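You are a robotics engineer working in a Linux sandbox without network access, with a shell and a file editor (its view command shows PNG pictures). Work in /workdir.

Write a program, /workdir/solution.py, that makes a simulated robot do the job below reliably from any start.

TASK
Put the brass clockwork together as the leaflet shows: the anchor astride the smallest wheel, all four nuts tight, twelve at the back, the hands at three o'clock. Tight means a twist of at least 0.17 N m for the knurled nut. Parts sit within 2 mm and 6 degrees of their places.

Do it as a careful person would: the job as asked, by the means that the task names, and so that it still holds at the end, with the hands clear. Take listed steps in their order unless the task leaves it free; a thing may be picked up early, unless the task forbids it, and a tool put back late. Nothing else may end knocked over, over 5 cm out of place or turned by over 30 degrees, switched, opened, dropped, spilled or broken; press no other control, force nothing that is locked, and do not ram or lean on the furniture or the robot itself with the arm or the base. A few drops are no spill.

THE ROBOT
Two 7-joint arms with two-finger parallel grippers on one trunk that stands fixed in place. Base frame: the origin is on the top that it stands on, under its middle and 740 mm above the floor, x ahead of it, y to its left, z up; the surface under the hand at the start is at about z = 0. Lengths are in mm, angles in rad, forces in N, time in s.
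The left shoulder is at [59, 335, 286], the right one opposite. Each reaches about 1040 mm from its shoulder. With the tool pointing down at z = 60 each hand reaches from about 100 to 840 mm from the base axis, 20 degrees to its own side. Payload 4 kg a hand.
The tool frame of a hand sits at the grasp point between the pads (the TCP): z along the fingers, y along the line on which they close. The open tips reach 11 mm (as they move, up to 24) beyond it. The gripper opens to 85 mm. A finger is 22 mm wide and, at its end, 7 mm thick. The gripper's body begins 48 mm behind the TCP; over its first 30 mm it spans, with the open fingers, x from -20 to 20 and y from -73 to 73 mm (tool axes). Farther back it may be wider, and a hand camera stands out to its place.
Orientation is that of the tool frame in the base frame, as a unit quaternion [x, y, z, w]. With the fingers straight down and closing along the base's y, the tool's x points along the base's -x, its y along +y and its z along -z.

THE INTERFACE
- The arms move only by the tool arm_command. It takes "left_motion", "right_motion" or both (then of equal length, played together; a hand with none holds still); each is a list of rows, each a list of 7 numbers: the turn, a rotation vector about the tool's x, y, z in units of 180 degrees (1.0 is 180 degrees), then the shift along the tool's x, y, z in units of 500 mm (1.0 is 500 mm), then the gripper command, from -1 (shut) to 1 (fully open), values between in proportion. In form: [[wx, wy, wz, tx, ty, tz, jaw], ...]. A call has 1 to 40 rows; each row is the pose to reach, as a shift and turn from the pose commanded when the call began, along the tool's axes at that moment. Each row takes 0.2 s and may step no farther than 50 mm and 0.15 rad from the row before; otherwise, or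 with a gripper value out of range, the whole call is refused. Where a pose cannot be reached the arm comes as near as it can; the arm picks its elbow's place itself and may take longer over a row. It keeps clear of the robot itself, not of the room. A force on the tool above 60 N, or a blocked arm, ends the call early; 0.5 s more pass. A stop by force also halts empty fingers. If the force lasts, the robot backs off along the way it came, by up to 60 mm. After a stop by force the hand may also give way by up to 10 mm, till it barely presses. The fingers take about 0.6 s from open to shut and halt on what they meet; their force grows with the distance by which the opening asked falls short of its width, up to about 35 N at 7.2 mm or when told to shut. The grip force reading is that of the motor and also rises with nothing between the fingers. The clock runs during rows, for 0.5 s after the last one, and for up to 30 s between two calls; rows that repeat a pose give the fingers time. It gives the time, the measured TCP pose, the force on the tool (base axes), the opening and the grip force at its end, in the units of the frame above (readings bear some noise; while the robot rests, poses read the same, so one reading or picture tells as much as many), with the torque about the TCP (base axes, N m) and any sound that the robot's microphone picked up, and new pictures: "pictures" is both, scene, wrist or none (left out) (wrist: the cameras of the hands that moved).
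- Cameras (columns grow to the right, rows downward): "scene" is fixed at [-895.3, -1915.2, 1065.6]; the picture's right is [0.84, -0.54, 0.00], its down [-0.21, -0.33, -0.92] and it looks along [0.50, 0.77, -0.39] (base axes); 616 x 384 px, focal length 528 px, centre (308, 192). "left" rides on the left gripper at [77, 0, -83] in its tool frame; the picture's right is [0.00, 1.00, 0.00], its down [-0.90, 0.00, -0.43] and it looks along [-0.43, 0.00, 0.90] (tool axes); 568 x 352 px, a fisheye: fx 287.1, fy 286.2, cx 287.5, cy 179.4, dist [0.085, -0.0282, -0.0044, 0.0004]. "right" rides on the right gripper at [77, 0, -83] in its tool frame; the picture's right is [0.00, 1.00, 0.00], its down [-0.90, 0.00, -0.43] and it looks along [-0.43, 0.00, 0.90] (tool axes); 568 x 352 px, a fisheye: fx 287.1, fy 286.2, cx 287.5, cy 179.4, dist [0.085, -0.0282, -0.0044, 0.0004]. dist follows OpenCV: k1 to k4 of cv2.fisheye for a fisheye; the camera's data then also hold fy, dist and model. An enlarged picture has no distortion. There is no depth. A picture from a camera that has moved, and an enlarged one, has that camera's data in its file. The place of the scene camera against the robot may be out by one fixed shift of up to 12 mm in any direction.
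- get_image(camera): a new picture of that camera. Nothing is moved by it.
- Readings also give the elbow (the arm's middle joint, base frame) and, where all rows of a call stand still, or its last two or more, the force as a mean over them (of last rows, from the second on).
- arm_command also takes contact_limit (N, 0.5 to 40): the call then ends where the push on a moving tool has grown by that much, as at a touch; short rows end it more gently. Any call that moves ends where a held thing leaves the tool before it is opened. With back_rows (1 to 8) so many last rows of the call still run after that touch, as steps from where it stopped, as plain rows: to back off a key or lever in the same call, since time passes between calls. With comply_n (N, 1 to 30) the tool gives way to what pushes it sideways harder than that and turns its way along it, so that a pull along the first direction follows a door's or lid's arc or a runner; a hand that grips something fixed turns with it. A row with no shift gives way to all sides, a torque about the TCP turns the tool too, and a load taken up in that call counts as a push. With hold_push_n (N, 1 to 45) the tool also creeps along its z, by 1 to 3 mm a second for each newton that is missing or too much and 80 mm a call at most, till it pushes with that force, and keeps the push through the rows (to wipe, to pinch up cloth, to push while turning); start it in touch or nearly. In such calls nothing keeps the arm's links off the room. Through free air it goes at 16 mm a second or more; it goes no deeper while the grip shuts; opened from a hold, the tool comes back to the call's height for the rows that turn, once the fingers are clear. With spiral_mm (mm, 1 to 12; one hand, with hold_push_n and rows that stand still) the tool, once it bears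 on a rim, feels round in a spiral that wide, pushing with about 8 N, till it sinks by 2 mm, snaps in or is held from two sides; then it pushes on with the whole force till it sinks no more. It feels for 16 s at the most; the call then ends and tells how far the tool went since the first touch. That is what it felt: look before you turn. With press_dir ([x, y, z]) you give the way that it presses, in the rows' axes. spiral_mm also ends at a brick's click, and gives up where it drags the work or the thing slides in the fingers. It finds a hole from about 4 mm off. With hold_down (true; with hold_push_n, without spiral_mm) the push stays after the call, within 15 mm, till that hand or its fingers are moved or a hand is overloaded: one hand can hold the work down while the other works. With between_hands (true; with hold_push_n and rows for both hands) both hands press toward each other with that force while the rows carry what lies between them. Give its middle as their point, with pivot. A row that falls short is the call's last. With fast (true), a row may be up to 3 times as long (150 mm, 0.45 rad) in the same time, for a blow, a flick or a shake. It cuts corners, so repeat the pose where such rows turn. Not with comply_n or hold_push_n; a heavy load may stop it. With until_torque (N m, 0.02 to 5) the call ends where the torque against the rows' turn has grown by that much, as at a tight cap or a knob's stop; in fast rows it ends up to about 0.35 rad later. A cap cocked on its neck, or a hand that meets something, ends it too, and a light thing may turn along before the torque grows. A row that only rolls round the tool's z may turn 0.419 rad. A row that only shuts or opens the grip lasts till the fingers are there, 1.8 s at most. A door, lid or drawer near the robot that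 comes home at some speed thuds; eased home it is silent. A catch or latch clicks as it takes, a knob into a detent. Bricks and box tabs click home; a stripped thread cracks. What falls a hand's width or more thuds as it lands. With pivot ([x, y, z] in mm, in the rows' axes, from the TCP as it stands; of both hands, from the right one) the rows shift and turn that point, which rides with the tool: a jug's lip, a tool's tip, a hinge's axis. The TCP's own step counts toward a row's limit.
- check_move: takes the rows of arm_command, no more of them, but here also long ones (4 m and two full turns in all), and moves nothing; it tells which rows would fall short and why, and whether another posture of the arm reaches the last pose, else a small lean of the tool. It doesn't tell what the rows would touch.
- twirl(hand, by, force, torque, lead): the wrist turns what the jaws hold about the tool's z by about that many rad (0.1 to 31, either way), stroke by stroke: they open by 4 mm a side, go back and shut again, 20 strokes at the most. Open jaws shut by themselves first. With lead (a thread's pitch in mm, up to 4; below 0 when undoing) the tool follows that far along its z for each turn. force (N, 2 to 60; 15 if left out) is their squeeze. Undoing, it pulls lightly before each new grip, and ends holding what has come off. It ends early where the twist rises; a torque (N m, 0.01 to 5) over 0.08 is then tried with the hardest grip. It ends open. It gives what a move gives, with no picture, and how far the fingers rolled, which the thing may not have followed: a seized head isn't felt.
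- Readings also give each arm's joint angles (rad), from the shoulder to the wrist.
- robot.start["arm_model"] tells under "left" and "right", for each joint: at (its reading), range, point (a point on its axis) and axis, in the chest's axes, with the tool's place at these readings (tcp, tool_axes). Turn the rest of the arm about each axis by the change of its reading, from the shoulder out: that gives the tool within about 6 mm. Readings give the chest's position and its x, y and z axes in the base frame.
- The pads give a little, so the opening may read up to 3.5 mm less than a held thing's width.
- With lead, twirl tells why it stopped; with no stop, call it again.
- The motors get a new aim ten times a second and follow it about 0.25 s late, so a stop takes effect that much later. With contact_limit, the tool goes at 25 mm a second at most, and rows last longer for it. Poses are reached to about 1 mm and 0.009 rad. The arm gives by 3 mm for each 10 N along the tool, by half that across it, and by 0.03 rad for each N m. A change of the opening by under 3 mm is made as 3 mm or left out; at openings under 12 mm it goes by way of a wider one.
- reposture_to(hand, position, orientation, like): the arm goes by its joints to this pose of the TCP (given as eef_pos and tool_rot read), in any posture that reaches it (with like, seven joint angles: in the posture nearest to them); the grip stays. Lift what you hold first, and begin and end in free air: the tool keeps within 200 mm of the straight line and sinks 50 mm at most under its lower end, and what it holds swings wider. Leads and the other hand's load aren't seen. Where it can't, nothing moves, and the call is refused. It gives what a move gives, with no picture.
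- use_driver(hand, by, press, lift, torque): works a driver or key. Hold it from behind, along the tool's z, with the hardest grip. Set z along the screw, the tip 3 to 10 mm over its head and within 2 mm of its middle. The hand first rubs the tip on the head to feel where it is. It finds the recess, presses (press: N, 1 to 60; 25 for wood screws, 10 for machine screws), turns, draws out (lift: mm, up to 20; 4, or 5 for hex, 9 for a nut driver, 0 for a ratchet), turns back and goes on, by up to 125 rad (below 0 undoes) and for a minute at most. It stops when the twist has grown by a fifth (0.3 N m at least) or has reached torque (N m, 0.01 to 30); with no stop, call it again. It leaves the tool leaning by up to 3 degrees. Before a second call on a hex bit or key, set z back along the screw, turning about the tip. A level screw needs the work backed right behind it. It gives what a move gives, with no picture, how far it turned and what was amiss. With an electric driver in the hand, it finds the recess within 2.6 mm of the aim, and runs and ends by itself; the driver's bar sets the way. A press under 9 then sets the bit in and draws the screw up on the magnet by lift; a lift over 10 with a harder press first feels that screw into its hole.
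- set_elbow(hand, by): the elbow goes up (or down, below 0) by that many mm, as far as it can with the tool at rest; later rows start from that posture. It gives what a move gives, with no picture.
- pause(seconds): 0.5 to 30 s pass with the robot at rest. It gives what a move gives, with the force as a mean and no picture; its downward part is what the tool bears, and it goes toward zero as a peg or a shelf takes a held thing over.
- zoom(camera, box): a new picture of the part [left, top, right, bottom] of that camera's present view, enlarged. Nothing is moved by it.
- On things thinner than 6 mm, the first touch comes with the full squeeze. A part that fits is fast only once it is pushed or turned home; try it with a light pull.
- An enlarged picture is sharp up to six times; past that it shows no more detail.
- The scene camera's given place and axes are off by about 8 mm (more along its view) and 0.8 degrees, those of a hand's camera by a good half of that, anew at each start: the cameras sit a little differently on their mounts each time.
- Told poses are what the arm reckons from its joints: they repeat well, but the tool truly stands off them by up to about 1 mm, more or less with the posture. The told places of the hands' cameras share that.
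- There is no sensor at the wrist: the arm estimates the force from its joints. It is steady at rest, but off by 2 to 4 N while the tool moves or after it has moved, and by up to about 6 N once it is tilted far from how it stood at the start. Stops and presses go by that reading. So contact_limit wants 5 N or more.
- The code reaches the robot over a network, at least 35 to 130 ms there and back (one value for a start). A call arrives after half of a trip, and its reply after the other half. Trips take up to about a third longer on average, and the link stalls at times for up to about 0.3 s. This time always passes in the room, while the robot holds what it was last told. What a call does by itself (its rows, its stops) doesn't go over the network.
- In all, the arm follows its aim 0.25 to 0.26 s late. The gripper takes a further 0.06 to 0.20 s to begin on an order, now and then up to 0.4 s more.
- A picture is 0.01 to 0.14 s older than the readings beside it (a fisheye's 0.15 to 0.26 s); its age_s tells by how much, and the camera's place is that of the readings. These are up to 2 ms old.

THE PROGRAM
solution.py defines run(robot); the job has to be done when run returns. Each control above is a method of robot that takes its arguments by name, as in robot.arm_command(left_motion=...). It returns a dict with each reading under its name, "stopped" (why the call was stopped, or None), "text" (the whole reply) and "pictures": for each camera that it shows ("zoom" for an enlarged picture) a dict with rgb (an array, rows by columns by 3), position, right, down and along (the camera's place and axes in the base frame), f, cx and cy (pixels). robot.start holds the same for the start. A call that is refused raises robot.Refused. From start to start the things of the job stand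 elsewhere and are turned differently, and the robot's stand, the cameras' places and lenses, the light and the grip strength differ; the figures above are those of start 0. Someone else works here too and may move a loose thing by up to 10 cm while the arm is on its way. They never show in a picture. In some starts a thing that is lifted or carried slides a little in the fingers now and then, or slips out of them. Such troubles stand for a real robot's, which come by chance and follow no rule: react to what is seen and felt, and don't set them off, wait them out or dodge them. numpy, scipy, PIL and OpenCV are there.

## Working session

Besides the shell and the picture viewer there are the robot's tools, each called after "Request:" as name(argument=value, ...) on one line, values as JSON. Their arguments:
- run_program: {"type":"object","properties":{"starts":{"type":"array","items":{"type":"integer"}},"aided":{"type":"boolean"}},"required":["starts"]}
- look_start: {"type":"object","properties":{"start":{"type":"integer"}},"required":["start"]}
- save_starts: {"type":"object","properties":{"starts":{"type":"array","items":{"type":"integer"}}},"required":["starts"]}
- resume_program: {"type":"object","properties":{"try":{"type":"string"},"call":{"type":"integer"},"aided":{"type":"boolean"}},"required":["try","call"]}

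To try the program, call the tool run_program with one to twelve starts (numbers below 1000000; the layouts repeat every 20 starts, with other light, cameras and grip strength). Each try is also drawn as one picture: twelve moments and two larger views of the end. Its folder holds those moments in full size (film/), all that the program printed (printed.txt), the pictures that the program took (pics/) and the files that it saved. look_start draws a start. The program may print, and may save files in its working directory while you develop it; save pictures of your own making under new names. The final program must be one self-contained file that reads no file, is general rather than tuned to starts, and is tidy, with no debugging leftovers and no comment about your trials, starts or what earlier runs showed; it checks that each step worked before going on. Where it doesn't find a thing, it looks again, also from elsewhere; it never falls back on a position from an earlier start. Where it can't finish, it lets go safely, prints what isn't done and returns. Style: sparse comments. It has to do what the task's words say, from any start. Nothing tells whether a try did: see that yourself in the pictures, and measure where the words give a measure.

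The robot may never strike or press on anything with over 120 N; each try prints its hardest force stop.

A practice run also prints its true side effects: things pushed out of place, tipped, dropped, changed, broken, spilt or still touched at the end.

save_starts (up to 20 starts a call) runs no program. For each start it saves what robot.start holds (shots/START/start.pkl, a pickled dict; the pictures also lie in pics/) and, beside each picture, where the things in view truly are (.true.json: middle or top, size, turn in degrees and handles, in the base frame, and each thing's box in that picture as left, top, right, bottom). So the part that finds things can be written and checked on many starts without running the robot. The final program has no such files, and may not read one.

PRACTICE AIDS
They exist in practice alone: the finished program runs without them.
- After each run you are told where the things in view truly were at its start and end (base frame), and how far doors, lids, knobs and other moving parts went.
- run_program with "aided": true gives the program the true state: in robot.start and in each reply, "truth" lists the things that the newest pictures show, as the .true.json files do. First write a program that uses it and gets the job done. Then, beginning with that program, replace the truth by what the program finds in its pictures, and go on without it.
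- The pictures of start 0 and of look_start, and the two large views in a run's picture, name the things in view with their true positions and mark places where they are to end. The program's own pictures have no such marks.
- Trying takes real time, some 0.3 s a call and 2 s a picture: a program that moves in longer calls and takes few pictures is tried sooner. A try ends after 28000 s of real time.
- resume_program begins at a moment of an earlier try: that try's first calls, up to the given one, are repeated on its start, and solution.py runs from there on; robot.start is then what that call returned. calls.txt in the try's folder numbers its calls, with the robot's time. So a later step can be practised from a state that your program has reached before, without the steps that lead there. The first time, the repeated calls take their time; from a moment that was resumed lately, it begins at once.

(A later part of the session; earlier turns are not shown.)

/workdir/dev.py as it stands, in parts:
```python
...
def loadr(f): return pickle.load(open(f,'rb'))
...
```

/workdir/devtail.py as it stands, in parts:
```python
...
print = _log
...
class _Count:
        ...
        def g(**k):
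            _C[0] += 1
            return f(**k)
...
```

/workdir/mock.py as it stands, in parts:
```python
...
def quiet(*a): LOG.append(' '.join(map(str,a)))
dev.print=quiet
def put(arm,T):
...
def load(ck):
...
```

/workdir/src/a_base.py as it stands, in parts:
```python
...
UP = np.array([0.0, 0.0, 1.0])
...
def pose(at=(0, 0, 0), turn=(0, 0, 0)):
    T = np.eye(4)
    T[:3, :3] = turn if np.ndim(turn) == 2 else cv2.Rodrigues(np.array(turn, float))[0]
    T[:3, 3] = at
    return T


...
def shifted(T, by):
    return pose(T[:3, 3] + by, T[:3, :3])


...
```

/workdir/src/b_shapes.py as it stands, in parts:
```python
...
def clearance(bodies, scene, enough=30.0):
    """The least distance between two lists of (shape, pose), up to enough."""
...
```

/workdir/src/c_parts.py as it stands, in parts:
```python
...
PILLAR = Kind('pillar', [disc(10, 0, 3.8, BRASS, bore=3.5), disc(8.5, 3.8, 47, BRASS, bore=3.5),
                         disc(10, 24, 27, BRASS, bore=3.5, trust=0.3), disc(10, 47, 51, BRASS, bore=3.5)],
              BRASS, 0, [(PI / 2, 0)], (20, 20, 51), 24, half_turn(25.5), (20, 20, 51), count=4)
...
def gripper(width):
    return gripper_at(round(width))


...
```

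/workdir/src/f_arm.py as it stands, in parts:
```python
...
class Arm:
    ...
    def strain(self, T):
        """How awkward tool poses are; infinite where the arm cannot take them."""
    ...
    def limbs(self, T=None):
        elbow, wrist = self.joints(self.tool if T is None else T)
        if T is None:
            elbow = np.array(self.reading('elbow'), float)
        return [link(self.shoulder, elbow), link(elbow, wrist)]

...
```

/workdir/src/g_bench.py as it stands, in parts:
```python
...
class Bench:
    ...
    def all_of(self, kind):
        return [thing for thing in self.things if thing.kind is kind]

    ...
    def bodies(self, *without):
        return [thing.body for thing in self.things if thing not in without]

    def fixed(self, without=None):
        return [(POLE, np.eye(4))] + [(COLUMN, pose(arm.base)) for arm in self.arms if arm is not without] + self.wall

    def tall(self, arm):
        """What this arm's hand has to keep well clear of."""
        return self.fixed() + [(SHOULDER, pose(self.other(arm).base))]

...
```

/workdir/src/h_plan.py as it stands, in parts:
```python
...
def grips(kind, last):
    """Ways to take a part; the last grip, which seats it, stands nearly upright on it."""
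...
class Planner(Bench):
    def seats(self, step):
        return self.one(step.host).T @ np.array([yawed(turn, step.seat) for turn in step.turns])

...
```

View /workdir/v/a.png

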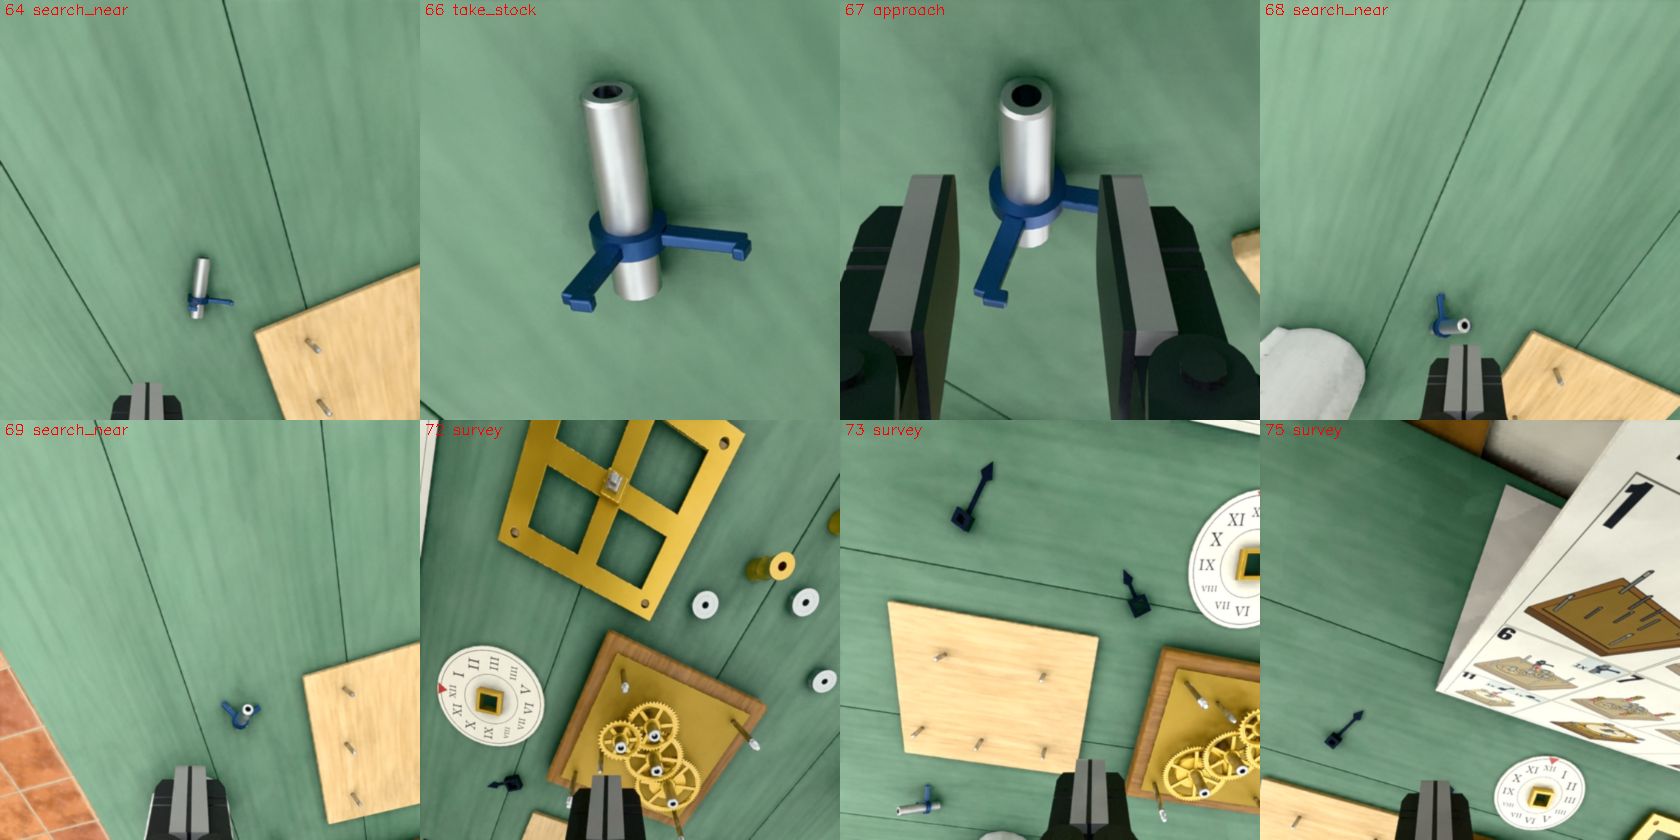

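```bash
cd /workdir; sed -n '/checkpoint 8/,$p' runs/027_start116/log.txt | cut -c1-130 | grep -v -E 'flip test|survey|take_stock|approach|gauge' | head -64
```

```text
 580.4   979 == checkpoint 8 after call 273
 580.4   982 plan pillar: direct inf relay 8.9
 592.6   996 pillar: share 0.79 presence 0.81 tilt 0.000 moved [-0.11 -0.03  1.19 -0.12 -0.01 -0.  ]
 594.7   999 pillar: share 0.75 presence 0.74 tilt 0.000 moved [0.14 0.14 0.22 0.   0.01 0.  ]
 594.7   999 grip: right last False lean 0.00 tool 0.00
 600.9  1005 gripped 19.4 25.7 [0.2, 2.1, 0.8] [ 0.03  0.23 -0.7  -0.   -0.   -0.  ]
 604.6  1013 pillar in hand: share 0.73 0.73 moved [ 0.45  0.48 -0.24  0.01  0.02 -0.  ]
 608.7  1018 lowered True [-0.6  -1.13  1.76 -0.   -0.   -0.  ] [-1.1, 1.7, 1.4]
 611.8  1022 plan pillar: direct inf relay 8.6
 615.6  1029 pillar: share 0.80 presence 0.84 tilt 0.000 moved [ 0.03  0.15 -0.54  2.76  0.02  0.  ]
 617.8  1032 pillar: share 0.73 presence 0.79 tilt 0.000 moved [-0.1  -0.11  1.    0.01 -0.    0.  ]
 617.8  1032 grip: right last False lean 0.00 tool 0.00
 624.0  1039 gripped 19.4 25.9 [-1.2, 1.8, 0.1] [-0.37 -0.22  0.3   0.   -0.    0.  ]
 627.7  1047 pillar in hand: share 0.70 0.70 moved [-0.24  0.5   0.28 -0.01 -0.07  0.  ]
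 631.9  1053 lowered True [ 0.4  -0.59  2.14  0.    0.    0.  ] [-0.3, 2.7, 1.0]
 635.0  1058 plan pillar: direct inf relay 8.5
 638.9  1065 pillar: share 0.79 presence 0.84 tilt 0.000 moved [ 0.16  0.17 -1.07 -0.95 -4.37 -0.01]
 641.0  1069 pillar: share 0.75 presence 0.80 tilt 0.000 moved [0.12 0.22 0.66 0.   0.   0.  ]
 641.0  1069 grip: right last False lean 0.00 tool 0.00
 647.3  1075 gripped 19.4 26.2 [1.0, 1.6, -0.3] [-0.1  -0.53  0.1  -0.    0.    0.01]
 650.6  1083 pillar in hand: share 0.70 0.70 moved [ 0.41  0.58 -0.01  0.08  0.    0.  ]
 655.0  1089 lowered True [ 0.14 -0.39  1.63  0.01  0.   -0.  ] [-1.7, -0.5, 1.6]
 658.1  1093 plan pillar: direct inf relay 8.5
 661.9  1099 pillar: share 0.78 presence 0.86 tilt 0.000 moved [ 0.08 -0.28 -0.51 -8.41 -0.99 -0.01]
 664.1  1103 pillar: share 0.75 presence 0.79 tilt 0.000 moved [ 0.02 -0.02  0.35 -0.   -0.   -0.  ]
 664.1  1103 grip: right last False lean 0.00 tool 0.00
 670.1  1109 gripped 19.4 25.7 [-1.1, 0.9, -0.2] [ 0.31 -0.49  0.14 -0.   -0.    0.  ]
 673.5  1117 pillar in hand: share 0.68 0.68 moved [ 0.04  0.62 -0.36  0.12  0.05  0.  ]
 677.9  1126 lowered True [ 0.83 -0.51  1.83 -0.   -0.   -0.  ] [-0.1, 1.6, 0.5]
 681.0  1130 plan pillar: direct inf relay 8.5
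 684.8  1136 pillar: share 0.79 presence 0.84 tilt 0.000 moved [ 0.07  0.15 -0.74  1.16  1.7   0.01]
 687.0  1140 pillar: share 0.75 presence 0.80 tilt 0.000 moved [-0.05 -0.01  0.91  0.01  0.    0.  ]
 687.0  1140 grip: right last False lean 0.00 tool 0.00
 693.2  1146 gripped 18.6 25.9 [-0.5, 1.0, -0.1] [ 0.03  0.26 -0.13  0.    0.    0.  ]
 696.5  1153 pillar in hand: share 0.69 0.69 moved [ 0.08  0.65  0.55 -0.01 -0.1  -0.  ]
 701.1  1159 lowered True [ 0.01 -0.2   1.75  0.   -0.   -0.  ] [-0.6, 1.0, -1.0]
 704.2  1161 Setback: the pillar does not come to hand
 704.2  1163 plan pillar: direct inf relay 8.9
 709.3  1169 pillar: share 0.79 presence 0.83 tilt 0.000 moved [ 0.2   0.13 -0.79 -4.49  0.79  0.  ]
 711.5  1172 pillar: share 0.62 presence 0.79 tilt 0.000 moved [-0.03 -0.3   1.78  0.    0.    0.  ]
 711.5  1172 grip: right last False lean 0.00 tool 0.00
 717.6  1178 gripped 19.8 25.2 [0.7, 1.0, 1.5] [-0.08 -0.2   0.21  0.   -0.    0.01]
 721.9  1184 pillar in hand: share 0.71 0.71 moved [ 0.26  0.68  0.66  0.01 -0.11 -0.  ]
 726.1  1189 lowered True [-0.62 -0.75  2.27  0.01 -0.    0.  ] [-0.6, 3.0, -0.7]
 729.2  1195 plan pillar: direct inf relay 8.8
 733.2  1200 pillar: share 0.80 presence 0.87 tilt 0.000 moved [ 0.08  0.06 -1.62 -7.03  3.91  0.01]
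 735.3  1203 pillar: share 0.67 presence 0.80 tilt 0.000 moved [-0.26 -0.5   2.13  0.    0.   -0.  ]
 735.3  1203 grip: right last False lean 0.00 tool 0.00
 741.3  1208 gripped 18.6 25.8 [-0.7, 2.4, -0.3] [-0.36  0.23  0.04  0.   -0.    0.  ]
 744.6  1214 pillar in hand: share 0.52 0.74 moved [-0.46  0.39  0.79 -0.88 -9.62  0.  ]
 749.0  1220 lowered True [ 1.05  0.15  1.87 -0.   -0.   -0.  ] [-0.5, 2.0, 0.5]
 752.1  1224 plan pillar: direct inf relay 8.7
 756.0  1229 pillar: share 0.80 presence 0.84 tilt 0.000 moved [ 0.03  0.05 -1.01  0.12  2.15  0.01]
 758.1  1232 pillar: share 0.75 presence 0.78 tilt 0.000 moved [-0.12 -0.03  2.01  0.    0.    0.  ]
 758.1  1232 grip: right last False lean 0.00 tool 0.00
 764.3  1237 gripped 17.9 25.6 [-0.4, 2.1, 1.6] [ 0.27  0.48 -0.35  0.01  0.    0.  ]
 768.0  1244 pillar in hand: share 0.52 0.73 moved [ -0.6    0.43   0.43   6.38 -13.73  -0.  ]
 772.3  1250 lowered True [ 0.17 -0.8   2.24  0.01 -0.    0.  ] [-0.4, 1.9, -0.5]
 775.5  1254 plan pillar: direct inf relay 8.6
 779.4  1259 pillar: share 0.79 presence 0.84 tilt 0.000 moved [ 0.08 -0.06 -1.22 -8.61  1.82  0.01]
 781.5  1261 pillar: share 0.75 presence 0.76 tilt 0.005 moved [-0.28 -0.22  1.29  5.2   1.73  0.  ]
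 781.5  1261 grip: right last False lean 0.00 tool 0.01
 787.7  1266 gripped 17.9 26.1 [-0.8, 0.9, 2.3] [-0.25 -0.15  0.28  0.   -0.01  0.  ]
 791.5  1273 pillar in hand: share 0.66 0.74 moved [ 0.42  0.45  0.17  5.96 -0.07  0.  ]
```

```bash
cd /workdir; grep -E "turn:" runs/027_start116/log.txt runs/024_start96/log.txt; cat > q7.py <<'E'
from mock import *
import mock
b=load('runs/027_start116/ck_8.pkl'); d=loadr('runs/027_start116/ck_8.pkl'); step=b.steps[8]
thing=[t for t in b.all_of(PILLAR) if not t.seated][0]; seats=b.seats(step); print(seats[0,:3,3])
for arm in b.arms:
  for grip in {g.family:g for g in grips(PILLAR,True)}.values():
    Ts=seats@grip.held; line=lambda T:[T @ pose((0, 0, -back)) for back in (0, 18, 45)] + [shifted(T, 25 * UP), shifted(T, 65 * UP)]
    out=[]
    for T in Ts:
        s=arm.strain(line(T)).max()
        if np.isfinite(s):
            hands=[(gripper(32),P) for P in line(T)]
            out.append((s,clearance(hands,b.bodies(thing),10),clearance(hands,b.fixed(),50),clearance(hands,b.tall(arm),50),clearance(arm.limbs(T),b.fixed(arm),25)))
    print(arm.side,grip.family,np.array(out).T.round(0))
E
sed -i 's/^print=quiet//' mock.py; python - <<'E'
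s=open('/workdir/q7.py').read().replace('print(','sys.stdout.write("\\n");__builtins__.print(')
open('/workdir/q7.py','w').write(s)
E
python q7.py
```

```text
runs/027_start116/log.txt: 248.1   415 turn: left pins 4 lift 8 [15.   25.98] [15.   25.98  0.    0.    0.    1.72]
runs/024_start96/log.txt: 285.3   440 turn: left pins 4 lift 8 [15.   25.98] [15.   25.98  0.    0.    0.    1.72]

[ 183.86 -343.6    28.04]

left 0 [[  2.   2.   2.   2.   2.   2.   2.   2.   3.   3.   4.   4.   5.   4.   3.   3.   2.   2.   2.   2.]
 [ 10.  10.  10.  10.  10.  10.  10.  10.  10.  10.  10.  10.  10.  10.  10.  10.  10.  10.  10.  10.]
 [  0.   1.   0.   9.  24.  24.  24.  24.  24.  24.  11.   1. -19. -20. -27. -26. -22. -20.  -6.   1.]
 [-12. -12. -12.  -5.  10.  10.  10.  10.  10.  10.  -3. -12. -19. -20. -27. -26. -22. -20.  -6.  -3.]
 [ 25.  25.  25.  25.  25.  25.  25.  25.  25.  25.  25.  25.  25.  25.  25.  25.  25.  25.  25.  25.]]

left 1 [[  2.   2.   3.   3.   4.   4.   3.   3.   2.   2.   2.]
 [ 10.  10.  10.  10.  10.  10.  10.  10.  10.  10.  10.]
 [ 46.  44.  36.  19.   6. -27. -40. -43. -43. -38. -30.]
 [ 32.  30.  22.   5.  -3. -27. -40. -43. -43. -38. -30.]
 [ 25.  25.  25.  25.  25.   2.  -2.  -3.  -1.   3.   6.]]

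left 2 [[  1.   1.   1.   1.   1.   1.   2.   2.   3.   3.   3.   2.   2.   2.   1.]
 [ 10.  10.  10.  10.  10.  10.  10.  10.  10.  10.  10.  10.  10.  10.  10.]
 [  1.   1.  -6.  -3.  -3. -12. -16. -14. -12.  -6. -12. -12.  -2.  -1.   6.]
 [-11. -13.  -6.  -3.  -3. -12. -16. -14. -12.  -6. -12. -12.  -2.  -1.  -4.]
 [ 25.  25.  19.   9.   2.  -2.  -3.  -1.   3.   6.  25.  25.  25.  25.  25.]]

left 3 [[  2.   2.   2.   3.   4.   3.   2.   2.   2.   2.]
 [ 10.  10.  10.  10.  10.  10.  10.  10.  10.  10.]
 [ 50.  44.  30.  14.   4. -27. -53. -54. -53. -51.]
 [ 46.  34.  16.   0.  -3. -27. -53. -54. -53. -51.]
 [ 25.  25.  25.  25.  25. -12. -22. -28. -18. -18.]]

left 4 [[  1.   1.   1.   1.   1.   1.   2.   2.   3.   2.   2.   1.   1.]
 [ 10.  10.  10.  10.  10.  10.  10.  10.  10.  10.  10.  10.  10.]
 [  4.   1.  -7. -15. -22. -37. -42. -43. -45.   4.  11.  14.  14.]
 [ -3. -13.  -7. -15. -22. -37. -42. -43. -45.  -7.  -3.   0.  -0.]
 [ 25.  25.  15.   2. -12. -22. -28. -18. -18.  25.  25.  25.  25.]]

right 0 []

right 1 []

right 2 []

right 3 []

right 4 []
```

```bash
cd /workdir && wc -l src/*.py && cat src/a_base.py src/b_shapes.py src/c_parts.py
```

```text
    96 src/a_base.py
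   151 src/b_shapes.py
   151 src/c_parts.py
   221 src/d_vision.py
   161 src/e_search.py
   275 src/f_arm.py
   297 src/g_bench.py
   232 src/h_plan.py
   488 src/i_job.py
  2072 total
"""Assembles the brass clockwork with two arms and their hand cameras.

Lengths are in mm, angles in rad; a pose is a 4 x 4 matrix in the base frame.
"""
import collections
import contextlib
import functools
import itertools

import cv2
import numpy as np
from scipy import ndimage
from scipy.optimize import least_squares
from scipy.spatial.transform import Rotation

PI = np.pi
UP = np.array([0.0, 0.0, 1.0])
ROUND, SQUARE = np.arange(24) * PI / 12, np.arange(4) * PI / 2
inv = np.linalg.inv
norm = np.linalg.norm


# ---------------------------------------------------------------- poses

def pose(at=(0, 0, 0), turn=(0, 0, 0)):
    T = np.eye(4)
    T[:3, :3] = turn if np.ndim(turn) == 2 else cv2.Rodrigues(np.array(turn, float))[0]
    T[:3, 3] = at
    return T


def yawed(angle, at=(0, 0, 0)):
    return pose(at, (0, 0, angle))


def rotvec(R):
    return Rotation.from_matrix(R[:3, :3]).as_rotvec()


def carry(T, points):
    return np.asarray(points, float) @ T[:3, :3].T + T[:3, 3]


def shifted(T, by):
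    return pose(T[:3, 3] + by, T[:3, :3])


def nudged(T, step):
    """T shifted by step[:3] and turned by step[3:] about its own origin."""
    return pose(T[:3, 3] + step[:3], pose(turn=step[3:])[:3, :3] @ T[:3, :3])


def gap(A, B):
    """The step that nudges A to B."""
    return np.r_[B[:3, 3] - A[:3, 3], rotvec(B[:3, :3] @ A[:3, :3].T)]


def dot(a, b):
    return (a * b).sum(-1)


def unit(v):
    return v / np.maximum(norm(v, axis=-1, keepdims=True), 1e-12)


def wrap(angle, period=2 * PI):
    return (angle + period / 2) % period - period / 2


def heading(v):
    return np.arctan2(v[..., 1], v[..., 0])


def flat(angle):
    return np.stack([np.cos(angle), np.sin(angle), np.zeros_like(angle, float)], -1)


def swing(a, b):
    """The shortest rotation vector from direction a to direction b."""
    axis = np.cross(a, b)
    if norm(axis) < 1e-9:
        return np.array([0.0 if a @ b > 0 else PI, 0, 0])
    return unit(axis) * np.arctan2(norm(axis), a @ b)


def tilt_of(T):
    return np.arccos(np.clip(T[..., 2, 2], -1, 1))


def levelled(T):
    return nudged(T, np.r_[0, 0, 0, swing(T[:3, 2], UP * np.sign(T[2, 2]))])


def squared(T, like):
    """T turned about its z by the quarter turns that bring it nearest to another pose."""
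    return T @ yawed(-PI / 2 * round(heading((inv(like) @ T)[:3, 0]) / (PI / 2)))


# ---------------------------------------------------------------- shapes

TABLE, BRASS, OAK, PINE, WHITE, DARK, BLUE, RED, SHINY = range(9)


def disc(radius, z0, z1, paint, at=(0, 0), bore=0.0, trust=1.0, rim=None, solid=True):
    """An upright cylinder; trust weighs its edges in a fit, rim its outer ones; a thing rests on the solid ones."""
    return [1, *at, 0, radius, radius, bore, z0, z1, paint, trust, trust if rim is None else rim, solid]


def box(length, width, z0, z1, paint, at=(0, 0), turn=0.0, bore=0.0, trust=1.0):
    return [0, *at, turn, length / 2, width / 2, bore / 2, z0, z1, paint, trust, trust, True]


def span(lo, hi, origin, ray):
    ray = np.where(np.abs(ray) < 1e-9, 1e-9, ray)
    a, b = (lo - origin) / ray, (hi - origin) / ray
    return np.minimum(a, b), np.maximum(a, b)


class Shape:
    """A rigid thing made of upright prisms, for ray casting, edge fitting and clearances."""

    def __init__(self, prisms):
        self.prisms = np.array(prisms, float)
        (self.round, self.x, self.y, self.turn, self.a, self.b, self.bore,
         self.z0, self.z1, self.paint, self.trust, self.rim, self.solid) = self.prisms.T
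        self.round = self.round > 0
        self.paint = self.paint.astype(int)
        self.skin = self._skin()
        self.low, self.high = self.skin.min(0), self.skin.max(0)
        self.middle = (self.low + self.high) / 2
        self.radius = norm(self.skin - self.middle, axis=1).max()

    def _outline(self, k, a, b, step):
        """Points and outward normals round a circle or rectangle about prism k."""
        if self.round[k]:
            angle = np.linspace(0, 2 * PI, max(10, int(2 * PI * a / step)), endpoint=False)
            out = np.c_[np.cos(angle), np.sin(angle)]
            xy = a * out
        else:
            xy, out = [], []
            for n, depth, half in (((1, 0), a, b), ((0, 1), b, a), ((-1, 0), a, b), ((0, -1), b, a)):
                count = max(2, int(2 * half / step))
                along = (np.arange(count) + 0.5) / count * 2 * half - half
                xy.append(depth * np.array(n) + np.outer(along, (-n[1], n[0])))
                out.append(np.tile(n, (count, 1)))
            xy, out = np.vstack(xy), np.vstack(out)
        R = yawed(self.turn[k])[:2, :2]
        return xy @ R.T + (self.x[k], self.y[k]), out @ R.T

    def _skin(self):
        points = []
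        for k in np.flatnonzero(self.solid):
            least, height = min(self.a[k], self.b[k]), self.z1[k] - self.z0[k]
            step = np.clip(max(least, self.a[k] / 4) / 3, 3.5, 60)
            inset = np.arange(0, least - self.bore[k], 1.5 * step)
            rings = [self._outline(k, self.a[k] - d, self.b[k] - d, 1.5 * step if d else step)[0] for d in inset]
            if not self.round[k]:
                rings[0] = np.vstack([rings[0], self._corners(k, self.a[k], self.b[k])])
            for z in np.linspace(self.z0[k], self.z1[k], 2 + min(8, int(height / step / 2))):
                xy = np.vstack(rings) if z == self.z1[k] else rings[0]
                points.append(np.c_[xy, np.full(len(xy), z)])
        return np.vstack(points)

    def _corners(self, k, a, b):
        return np.array([[a, b], [a, -b], [-a, b], [-a, -b]]) @ yawed(self.turn[k])[:2, :2].T + (self.x[k], self.y[k])

    def _local(self, x, y):
        c, s = np.cos(self.turn), np.sin(self.turn)
        return c * x + s * y, c * y - s * x

    def distance(self, points):
        """Distance of each point from the shape, below zero inside; bores count as filled."""
        x, y = self._local(points[:, :1] - self.x, points[:, 1:2] - self.y)
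        dx = np.where(self.round, np.hypot(x, y) - self.a, np.abs(x) - self.a)
        dy = np.where(self.round, -1e3, np.abs(y) - self.b)
        dz = np.maximum(self.z0 - points[:, 2:], points[:, 2:] - self.z1)
        outside = np.sqrt(np.maximum(dx, 0) ** 2 + np.maximum(dy, 0) ** 2 + np.maximum(dz, 0) ** 2)
        return (outside + np.minimum(np.maximum(np.maximum(dx, dy), dz), 0)).min(1)

    def cast(self, eye, rays):
        """Range to the first prism along each unit ray, that prism, and whether a flat face is hit."""
        ox, oy = self._local(eye[0] - self.x, eye[1] - self.y)
        dx, dy = self._local(rays[:, :1], rays[:, 1:2])
        dd = np.maximum(dx * dx + dy * dy, 1e-12)
        mid = -(ox * dx + oy * dy) / dd
        miss = ox * ox + oy * oy - mid * mid * dd

        def through(a, b):
            half = np.sqrt(np.abs(a * a - miss) / dd) * np.sign(a * a - miss)
            (x0, x1), (y0, y1) = span(-a, a, ox, dx), span(-b, b, oy, dy)
            return (np.where(self.round, mid - half, np.maximum(x0, y0)),
                    np.where(self.round, mid + half, np.minimum(x1, y1)))

        lid, floor = span(self.z0, self.z1, eye[2], rays[:, 2:])
        enter, leave = through(self.a, self.b)
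        enter, leave = np.maximum(enter, lid), np.minimum(leave, floor)
        near, far = through(self.bore, self.bore)
        hit = np.where((self.bore > 0) & (near < enter) & (enter < far), far, enter)
        hit = np.where((hit < leave) & (hit > 0), hit, np.inf)
        k = hit.argmin(1)
        rows = np.arange(len(rays))
        return hit[rows, k], k, hit[rows, k] == lid[rows, k]

    def edges(self, eye, step):
        """Points on the edges and contours as seen from eye, their tangents and their weights."""
        rows = []
        for k in range(len(self.prisms)):
            z0, z1 = self.z0[k], self.z1[k]
            for a, b, trust in ((self.a[k], self.b[k], self.rim[k]), (self.bore[k], self.bore[k], self.trust[k])):
                if a <= 0 or trust <= 0:
                    continue
                xy, out = self._outline(k, a, b, step * (2.5 if max(a, b) > 45 else 1))
                one = np.ones((len(xy), 1))
                rows += [np.c_[xy, z * one, -out[:, 1], out[:, 0], 0 * one, trust * one] for z in (z0, z1)]
                if z1 - z0 < 2.5:
                    continue
                if self.round[k]:
                    to = eye[:2] - (self.x[k], self.y[k])
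                    side = heading(to) + np.arccos(min(1, a / norm(to))) * np.array([1, -1])
                    posts = a * np.c_[np.cos(side), np.sin(side)] + (self.x[k], self.y[k])
                else:
                    posts = self._corners(k, a, b)
                count = max(1, int((z1 - z0) / step / 1.5))
                for (x, y), i in itertools.product(posts, range(count)):
                    rows.append([[x, y, z0 + (i + 0.5) / count * (z1 - z0), 0, 0, 1, trust]])
        rows = np.vstack(rows)
        return rows[:, :3], rows[:, 3:6], rows[:, 6]


def clearance(bodies, scene, enough=30.0):
    """The least distance between two lists of (shape, pose), up to enough."""
    least = enough
    for (a, A), (b, B) in itertools.product(bodies, scene):
        if norm(carry(A, a.middle) - carry(B, b.middle)) > a.radius + b.radius + least:
            continue
        between = inv(B) @ A
        for points, shape in ((carry(between, a.skin), b), (carry(inv(between), b.skin), a)):
            points = points[((points > shape.low - least) & (points < shape.high + least)).all(1)]
            if len(points):
                least = min(least, shape.distance(points).min())
        if least < 0:
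            break
    return least


def lowest(bodies):
    return min((shape.skin @ T[2, :3]).min() + T[2, 3] for shape, T in bodies)


# ---------------------------------------------------------------- the things of the job

class Kind:
    """A sort of thing.

    period: the least turn about its axis that leaves its looks the same (0: any).
    leans: the tilts, each with a roll about its axis, at which it may rest besides upright.
    hold: width, lowest and highest level of the piece that the fingers take; faces: how many ways they fit it.
    flip: the half turn after which it looks much the same; under: the hold in that turned frame.
    """

    def __init__(self, name, prisms, paint, period, leans=(), hold=None, faces=24, flip=None, under=None, count=1):
        self.name, self.shape, self.paint, self.period, self.count = name, Shape(prisms), paint, period, count
        self.leans, self.hold, self.faces, self.flip, self.under = leans, hold, faces, flip, under
        self.reversible = under == hold
        self.radius = norm(self.shape.skin[:, :2], axis=1).max()


def half_turn(level, axis=(1, 0, 0)):
    return pose(2 * level * UP, PI * np.array(axis))


def arbor():
    return [disc(6, 0, 49, SHINY, bore=3.03), disc(5, 49, 50, SHINY, bore=3.03)]


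def wheel(name, radius, inner, level, leans, barrel=0):
    prisms = [*arbor(), disc(radius - 1.1, level, level + 3, BRASS, bore=inner, rim=0.02),
              disc(9, level - 0.5, level + 3, BRASS), disc(8, level + 3, level + 4, BRASS),
              *(box(2 * inner + 2, 3.9, level + 0.1, level + 2.4, BRASS, turn=k * PI / 3) for k in range(3))]
    if barrel:
        prisms.append(disc(barrel / 2, 1, 10, BRASS))
    leans = list(itertools.product(leans, (0, PI / 6)))
    return Kind(name, prisms, BRASS, PI / 3, leans, (12, max(30, level + 6), 50), 6, half_turn(level + 1.5),
                (barrel or 12, level + 5.5, 2 * level + 2))


def hand(name, hub, hole, spade, length):
    prisms = [box(hub, hub, 0, 10.1, DARK, bore=hole),
              box(4, length - hub / 2 - 4, 0, 1.7, DARK, (0, (length + hub / 2 - 4) / 2)),
              box(7, 7, 0, 1.7, DARK, (0, spade), PI / 4, trust=0.1)]
    return Kind(name, prisms, DARK, 2 * PI, (), (hub, 2.8, 10.1), 4, half_turn(0.85, (0, 1, 0)), (hub, -6, 1.7))


DECK, TOP = 28.0, 81.5
PINS = [(-28.2, -34.85), (0.0, 0.0), (33.25, 19.95), (9.4, 43.85), (-26.4, 50.15)]
STUDS = [(66.5, 66.5), (-66.5, 66.5), (-66.5, -66.5), (66.5, -66.5)]
PEGS = [(-55.6, -64.8), (-51.6, 83.3), (44.3, 53.3), (40.4, -54.4), (-55.8, 12.4)]
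PIN_TOP, STUD_TOP = 74.0, 91.3


def pin(at):
    return [disc(2.6, DECK, PIN_TOP - 1.9, SHINY, at), disc(1.3, PIN_TOP - 1.9, PIN_TOP, SHINY, at)]


def stud(at):
    return [disc(2.95, DECK, STUD_TOP - 1.3, SHINY, at), disc(2, STUD_TOP - 1.3, STUD_TOP, SHINY, at)]


BLOCK = Kind('block', [box(190, 190, 0, 24, OAK, trust=0.1), box(188, 188, 24, 25, OAK, trust=0),
                       box(160, 160, 25, DECK, BRASS), *sum(map(pin, PINS), []), *sum(map(stud, STUDS), [])],
             OAK, PI / 2)
TRAY = Kind('tray', [box(179, 214, 0, 8, PINE)] + [disc(2, 8, 27.5, PINE, (k * x, k * y), trust=0)
                                                   for x, y in PEGS for k in (1, -1)], PINE, PI)
REST = Kind('rest', [box(12, 120, 0, 9, PINE)] + [box(140, 9, 0, 9, PINE, (0, y)) for y in (-63.5, 63.5)], PINE, PI)
LEAFLET = Shape([box(315, 450, -60, 3, SHINY, (150, 0))])
LEAFLET_LEAN = pose(turn=(0, -PI / 3, 0))
WALL = Shape([box(60, 2400, 0, 1200, SHINY, (240, 0))])

WHEELS = [wheel('great wheel', 37.5, 31.5, 14, (0.27, 0.6), barrel=44.6),
          wheel('centre wheel', 31.5, 25.7, 20, (0.3, 0.66)),
          wheel('third wheel', 26.5, 20.6, 26, (0.6, 0.92)),
          wheel('escape wheel', 22, 16, 32, (0.8, 1.1))]
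ANCHOR = Kind('anchor', arbor() + [disc(9, 30.8, 35.8, BLUE, solid=False)]
              + [box(28, 5, 32, 34.5, BLUE, (14 * np.cos(0.855), 14 * k * np.sin(0.855)), 0.855 * k) for k in (1, -1)]
              + [box(4.7, 2.9, 32, 34.5, BLUE, (20.1, 19.2 * k), -0.864 * k) for k in (1, -1)],
              BLUE, 2 * PI, [(1.12, 0), (PI / 2, 2.62), (PI / 2, -2.62)], (12, 37.3, 50), 6, half_turn(33.3), (12, 42, 66))
PILLAR = Kind('pillar', [disc(10, 0, 3.8, BRASS, bore=3.5), disc(8.5, 3.8, 47, BRASS, bore=3.5),
                         disc(10, 24, 27, BRASS, bore=3.5, trust=0.3), disc(10, 47, 51, BRASS, bore=3.5)],
              BRASS, 0, [(PI / 2, 0)], (20, 20, 51), 24, half_turn(25.5), (20, 20, 51), count=4)
PLATE = Kind('front plate', [box(157, 157, 0, 2.5, BRASS, bore=114.8), box(117, 18, 0, 2.5, BRASS),
                             box(18, 117, 0, 2.5, BRASS), box(17.8, 17.8, 2.5, 15.4, BRASS),
                             box(9.9, 9.9, 15.4, 26.3, SHINY), box(5.2, 5.2, 26.3, 36.7, SHINY)]
             + [disc(4, 0, 2.52, SHINY, at) for at in STUDS], BRASS, PI / 2, (), (17.8, 4.5, 15.4), faces=4)
NUT = Kind('nut', [disc(12.4, 0, 11.9, SHINY, bore=3.35, rim=0.5)],
           WHITE, 0, [(PI / 2, 0)], (25, 2.5, 11.9), 24, half_turn(5.95), (25, 2.5, 11.9), count=4)
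DIAL = Kind('dial', [disc(60, 0, 3, WHITE, bore=9), box(27, 27, 0, 12.8, BRASS, bore=19.1)],
            WHITE, PI / 2, (), (27, 4.8, 12.8), faces=4)
HOUR = hand('hour hand', 18, 11.1, 26.7, 38)
MINUTE = hand('minute hand', 14, 6.5, 44.2, 54)
PARTS = [*WHEELS, ANCHOR, PILLAR, PLATE, NUT, DIAL, HOUR, MINUTE]
KINDS = [BLOCK, TRAY, REST, *PARTS]
SURE = 0.68


class Thing:
    """A thing at a pose; the score tells how well the pictures bear that out."""

    def __init__(self, kind, T, score=1.0):
        self.kind, self.T, self.score = kind, T, score
        self.seated, self.oriented = False, kind is not DIAL

    @property
    def body(self):
        return self.kind.shape, self.T

    @property
    def middle(self):
        return carry(self.T, self.kind.shape.middle)


# ---------------------------------------------------------------- the robot's shape

SHOULDER_HEIGHT, UPPER_ARM, FOREARM, HAND = 286.0, 421.0, 314.0, 309.5
CAMERA_AT = np.array([77.0, 0.0, -83.0])
POLE = Shape([disc(52, 0, 110, SHINY), disc(25, 110, 900, SHINY)])
COLUMN = Shape([disc(54, 0, 335, SHINY)])
SHOULDER = Shape([disc(68, 175, 335, SHINY)])


def fingertip(width):
    """How far the tips reach beyond the TCP at this opening."""
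    return np.sqrt(57 ** 2 - (width / 2 - 6.2) ** 2) - 33


@functools.lru_cache(None)
def gripper_at(width):
    tip, half = fingertip(width), width / 2
    prisms = [box(40, 84, -103, -48, SHINY), disc(38, -142, -103, SHINY), disc(47, -330, -142, SHINY),
              box(36, 42, -116, -83, SHINY, (78, 0)), box(76, 100, -166, -138, SHINY, (38, 0))]
    for k in (1, -1):
        prisms += [box(22, 8, tip - 37.5, tip, SHINY, (0, k * (half + 4))),
                   box(22, 6, tip - 37.5, tip - 7, SHINY, (0, k * (half + 10.5))),
                   box(29, 31, -60, tip - 37.5, SHINY, (0, k * (half + 15.5))),
                   box(38, 40, -97, -55, SHINY, (0, k * (45 + width / 8)))]
    return Shape(prisms)


def gripper(width):
    return gripper_at(round(width))


@functools.lru_cache(None)
def limb(length):
    return Shape([disc(50, -45, length + 45, SHINY)])


def link(a, b):
    return limb(round(norm(b - a) / 10) * 10), pose(a, swing(UP, unit(b - a)))
```

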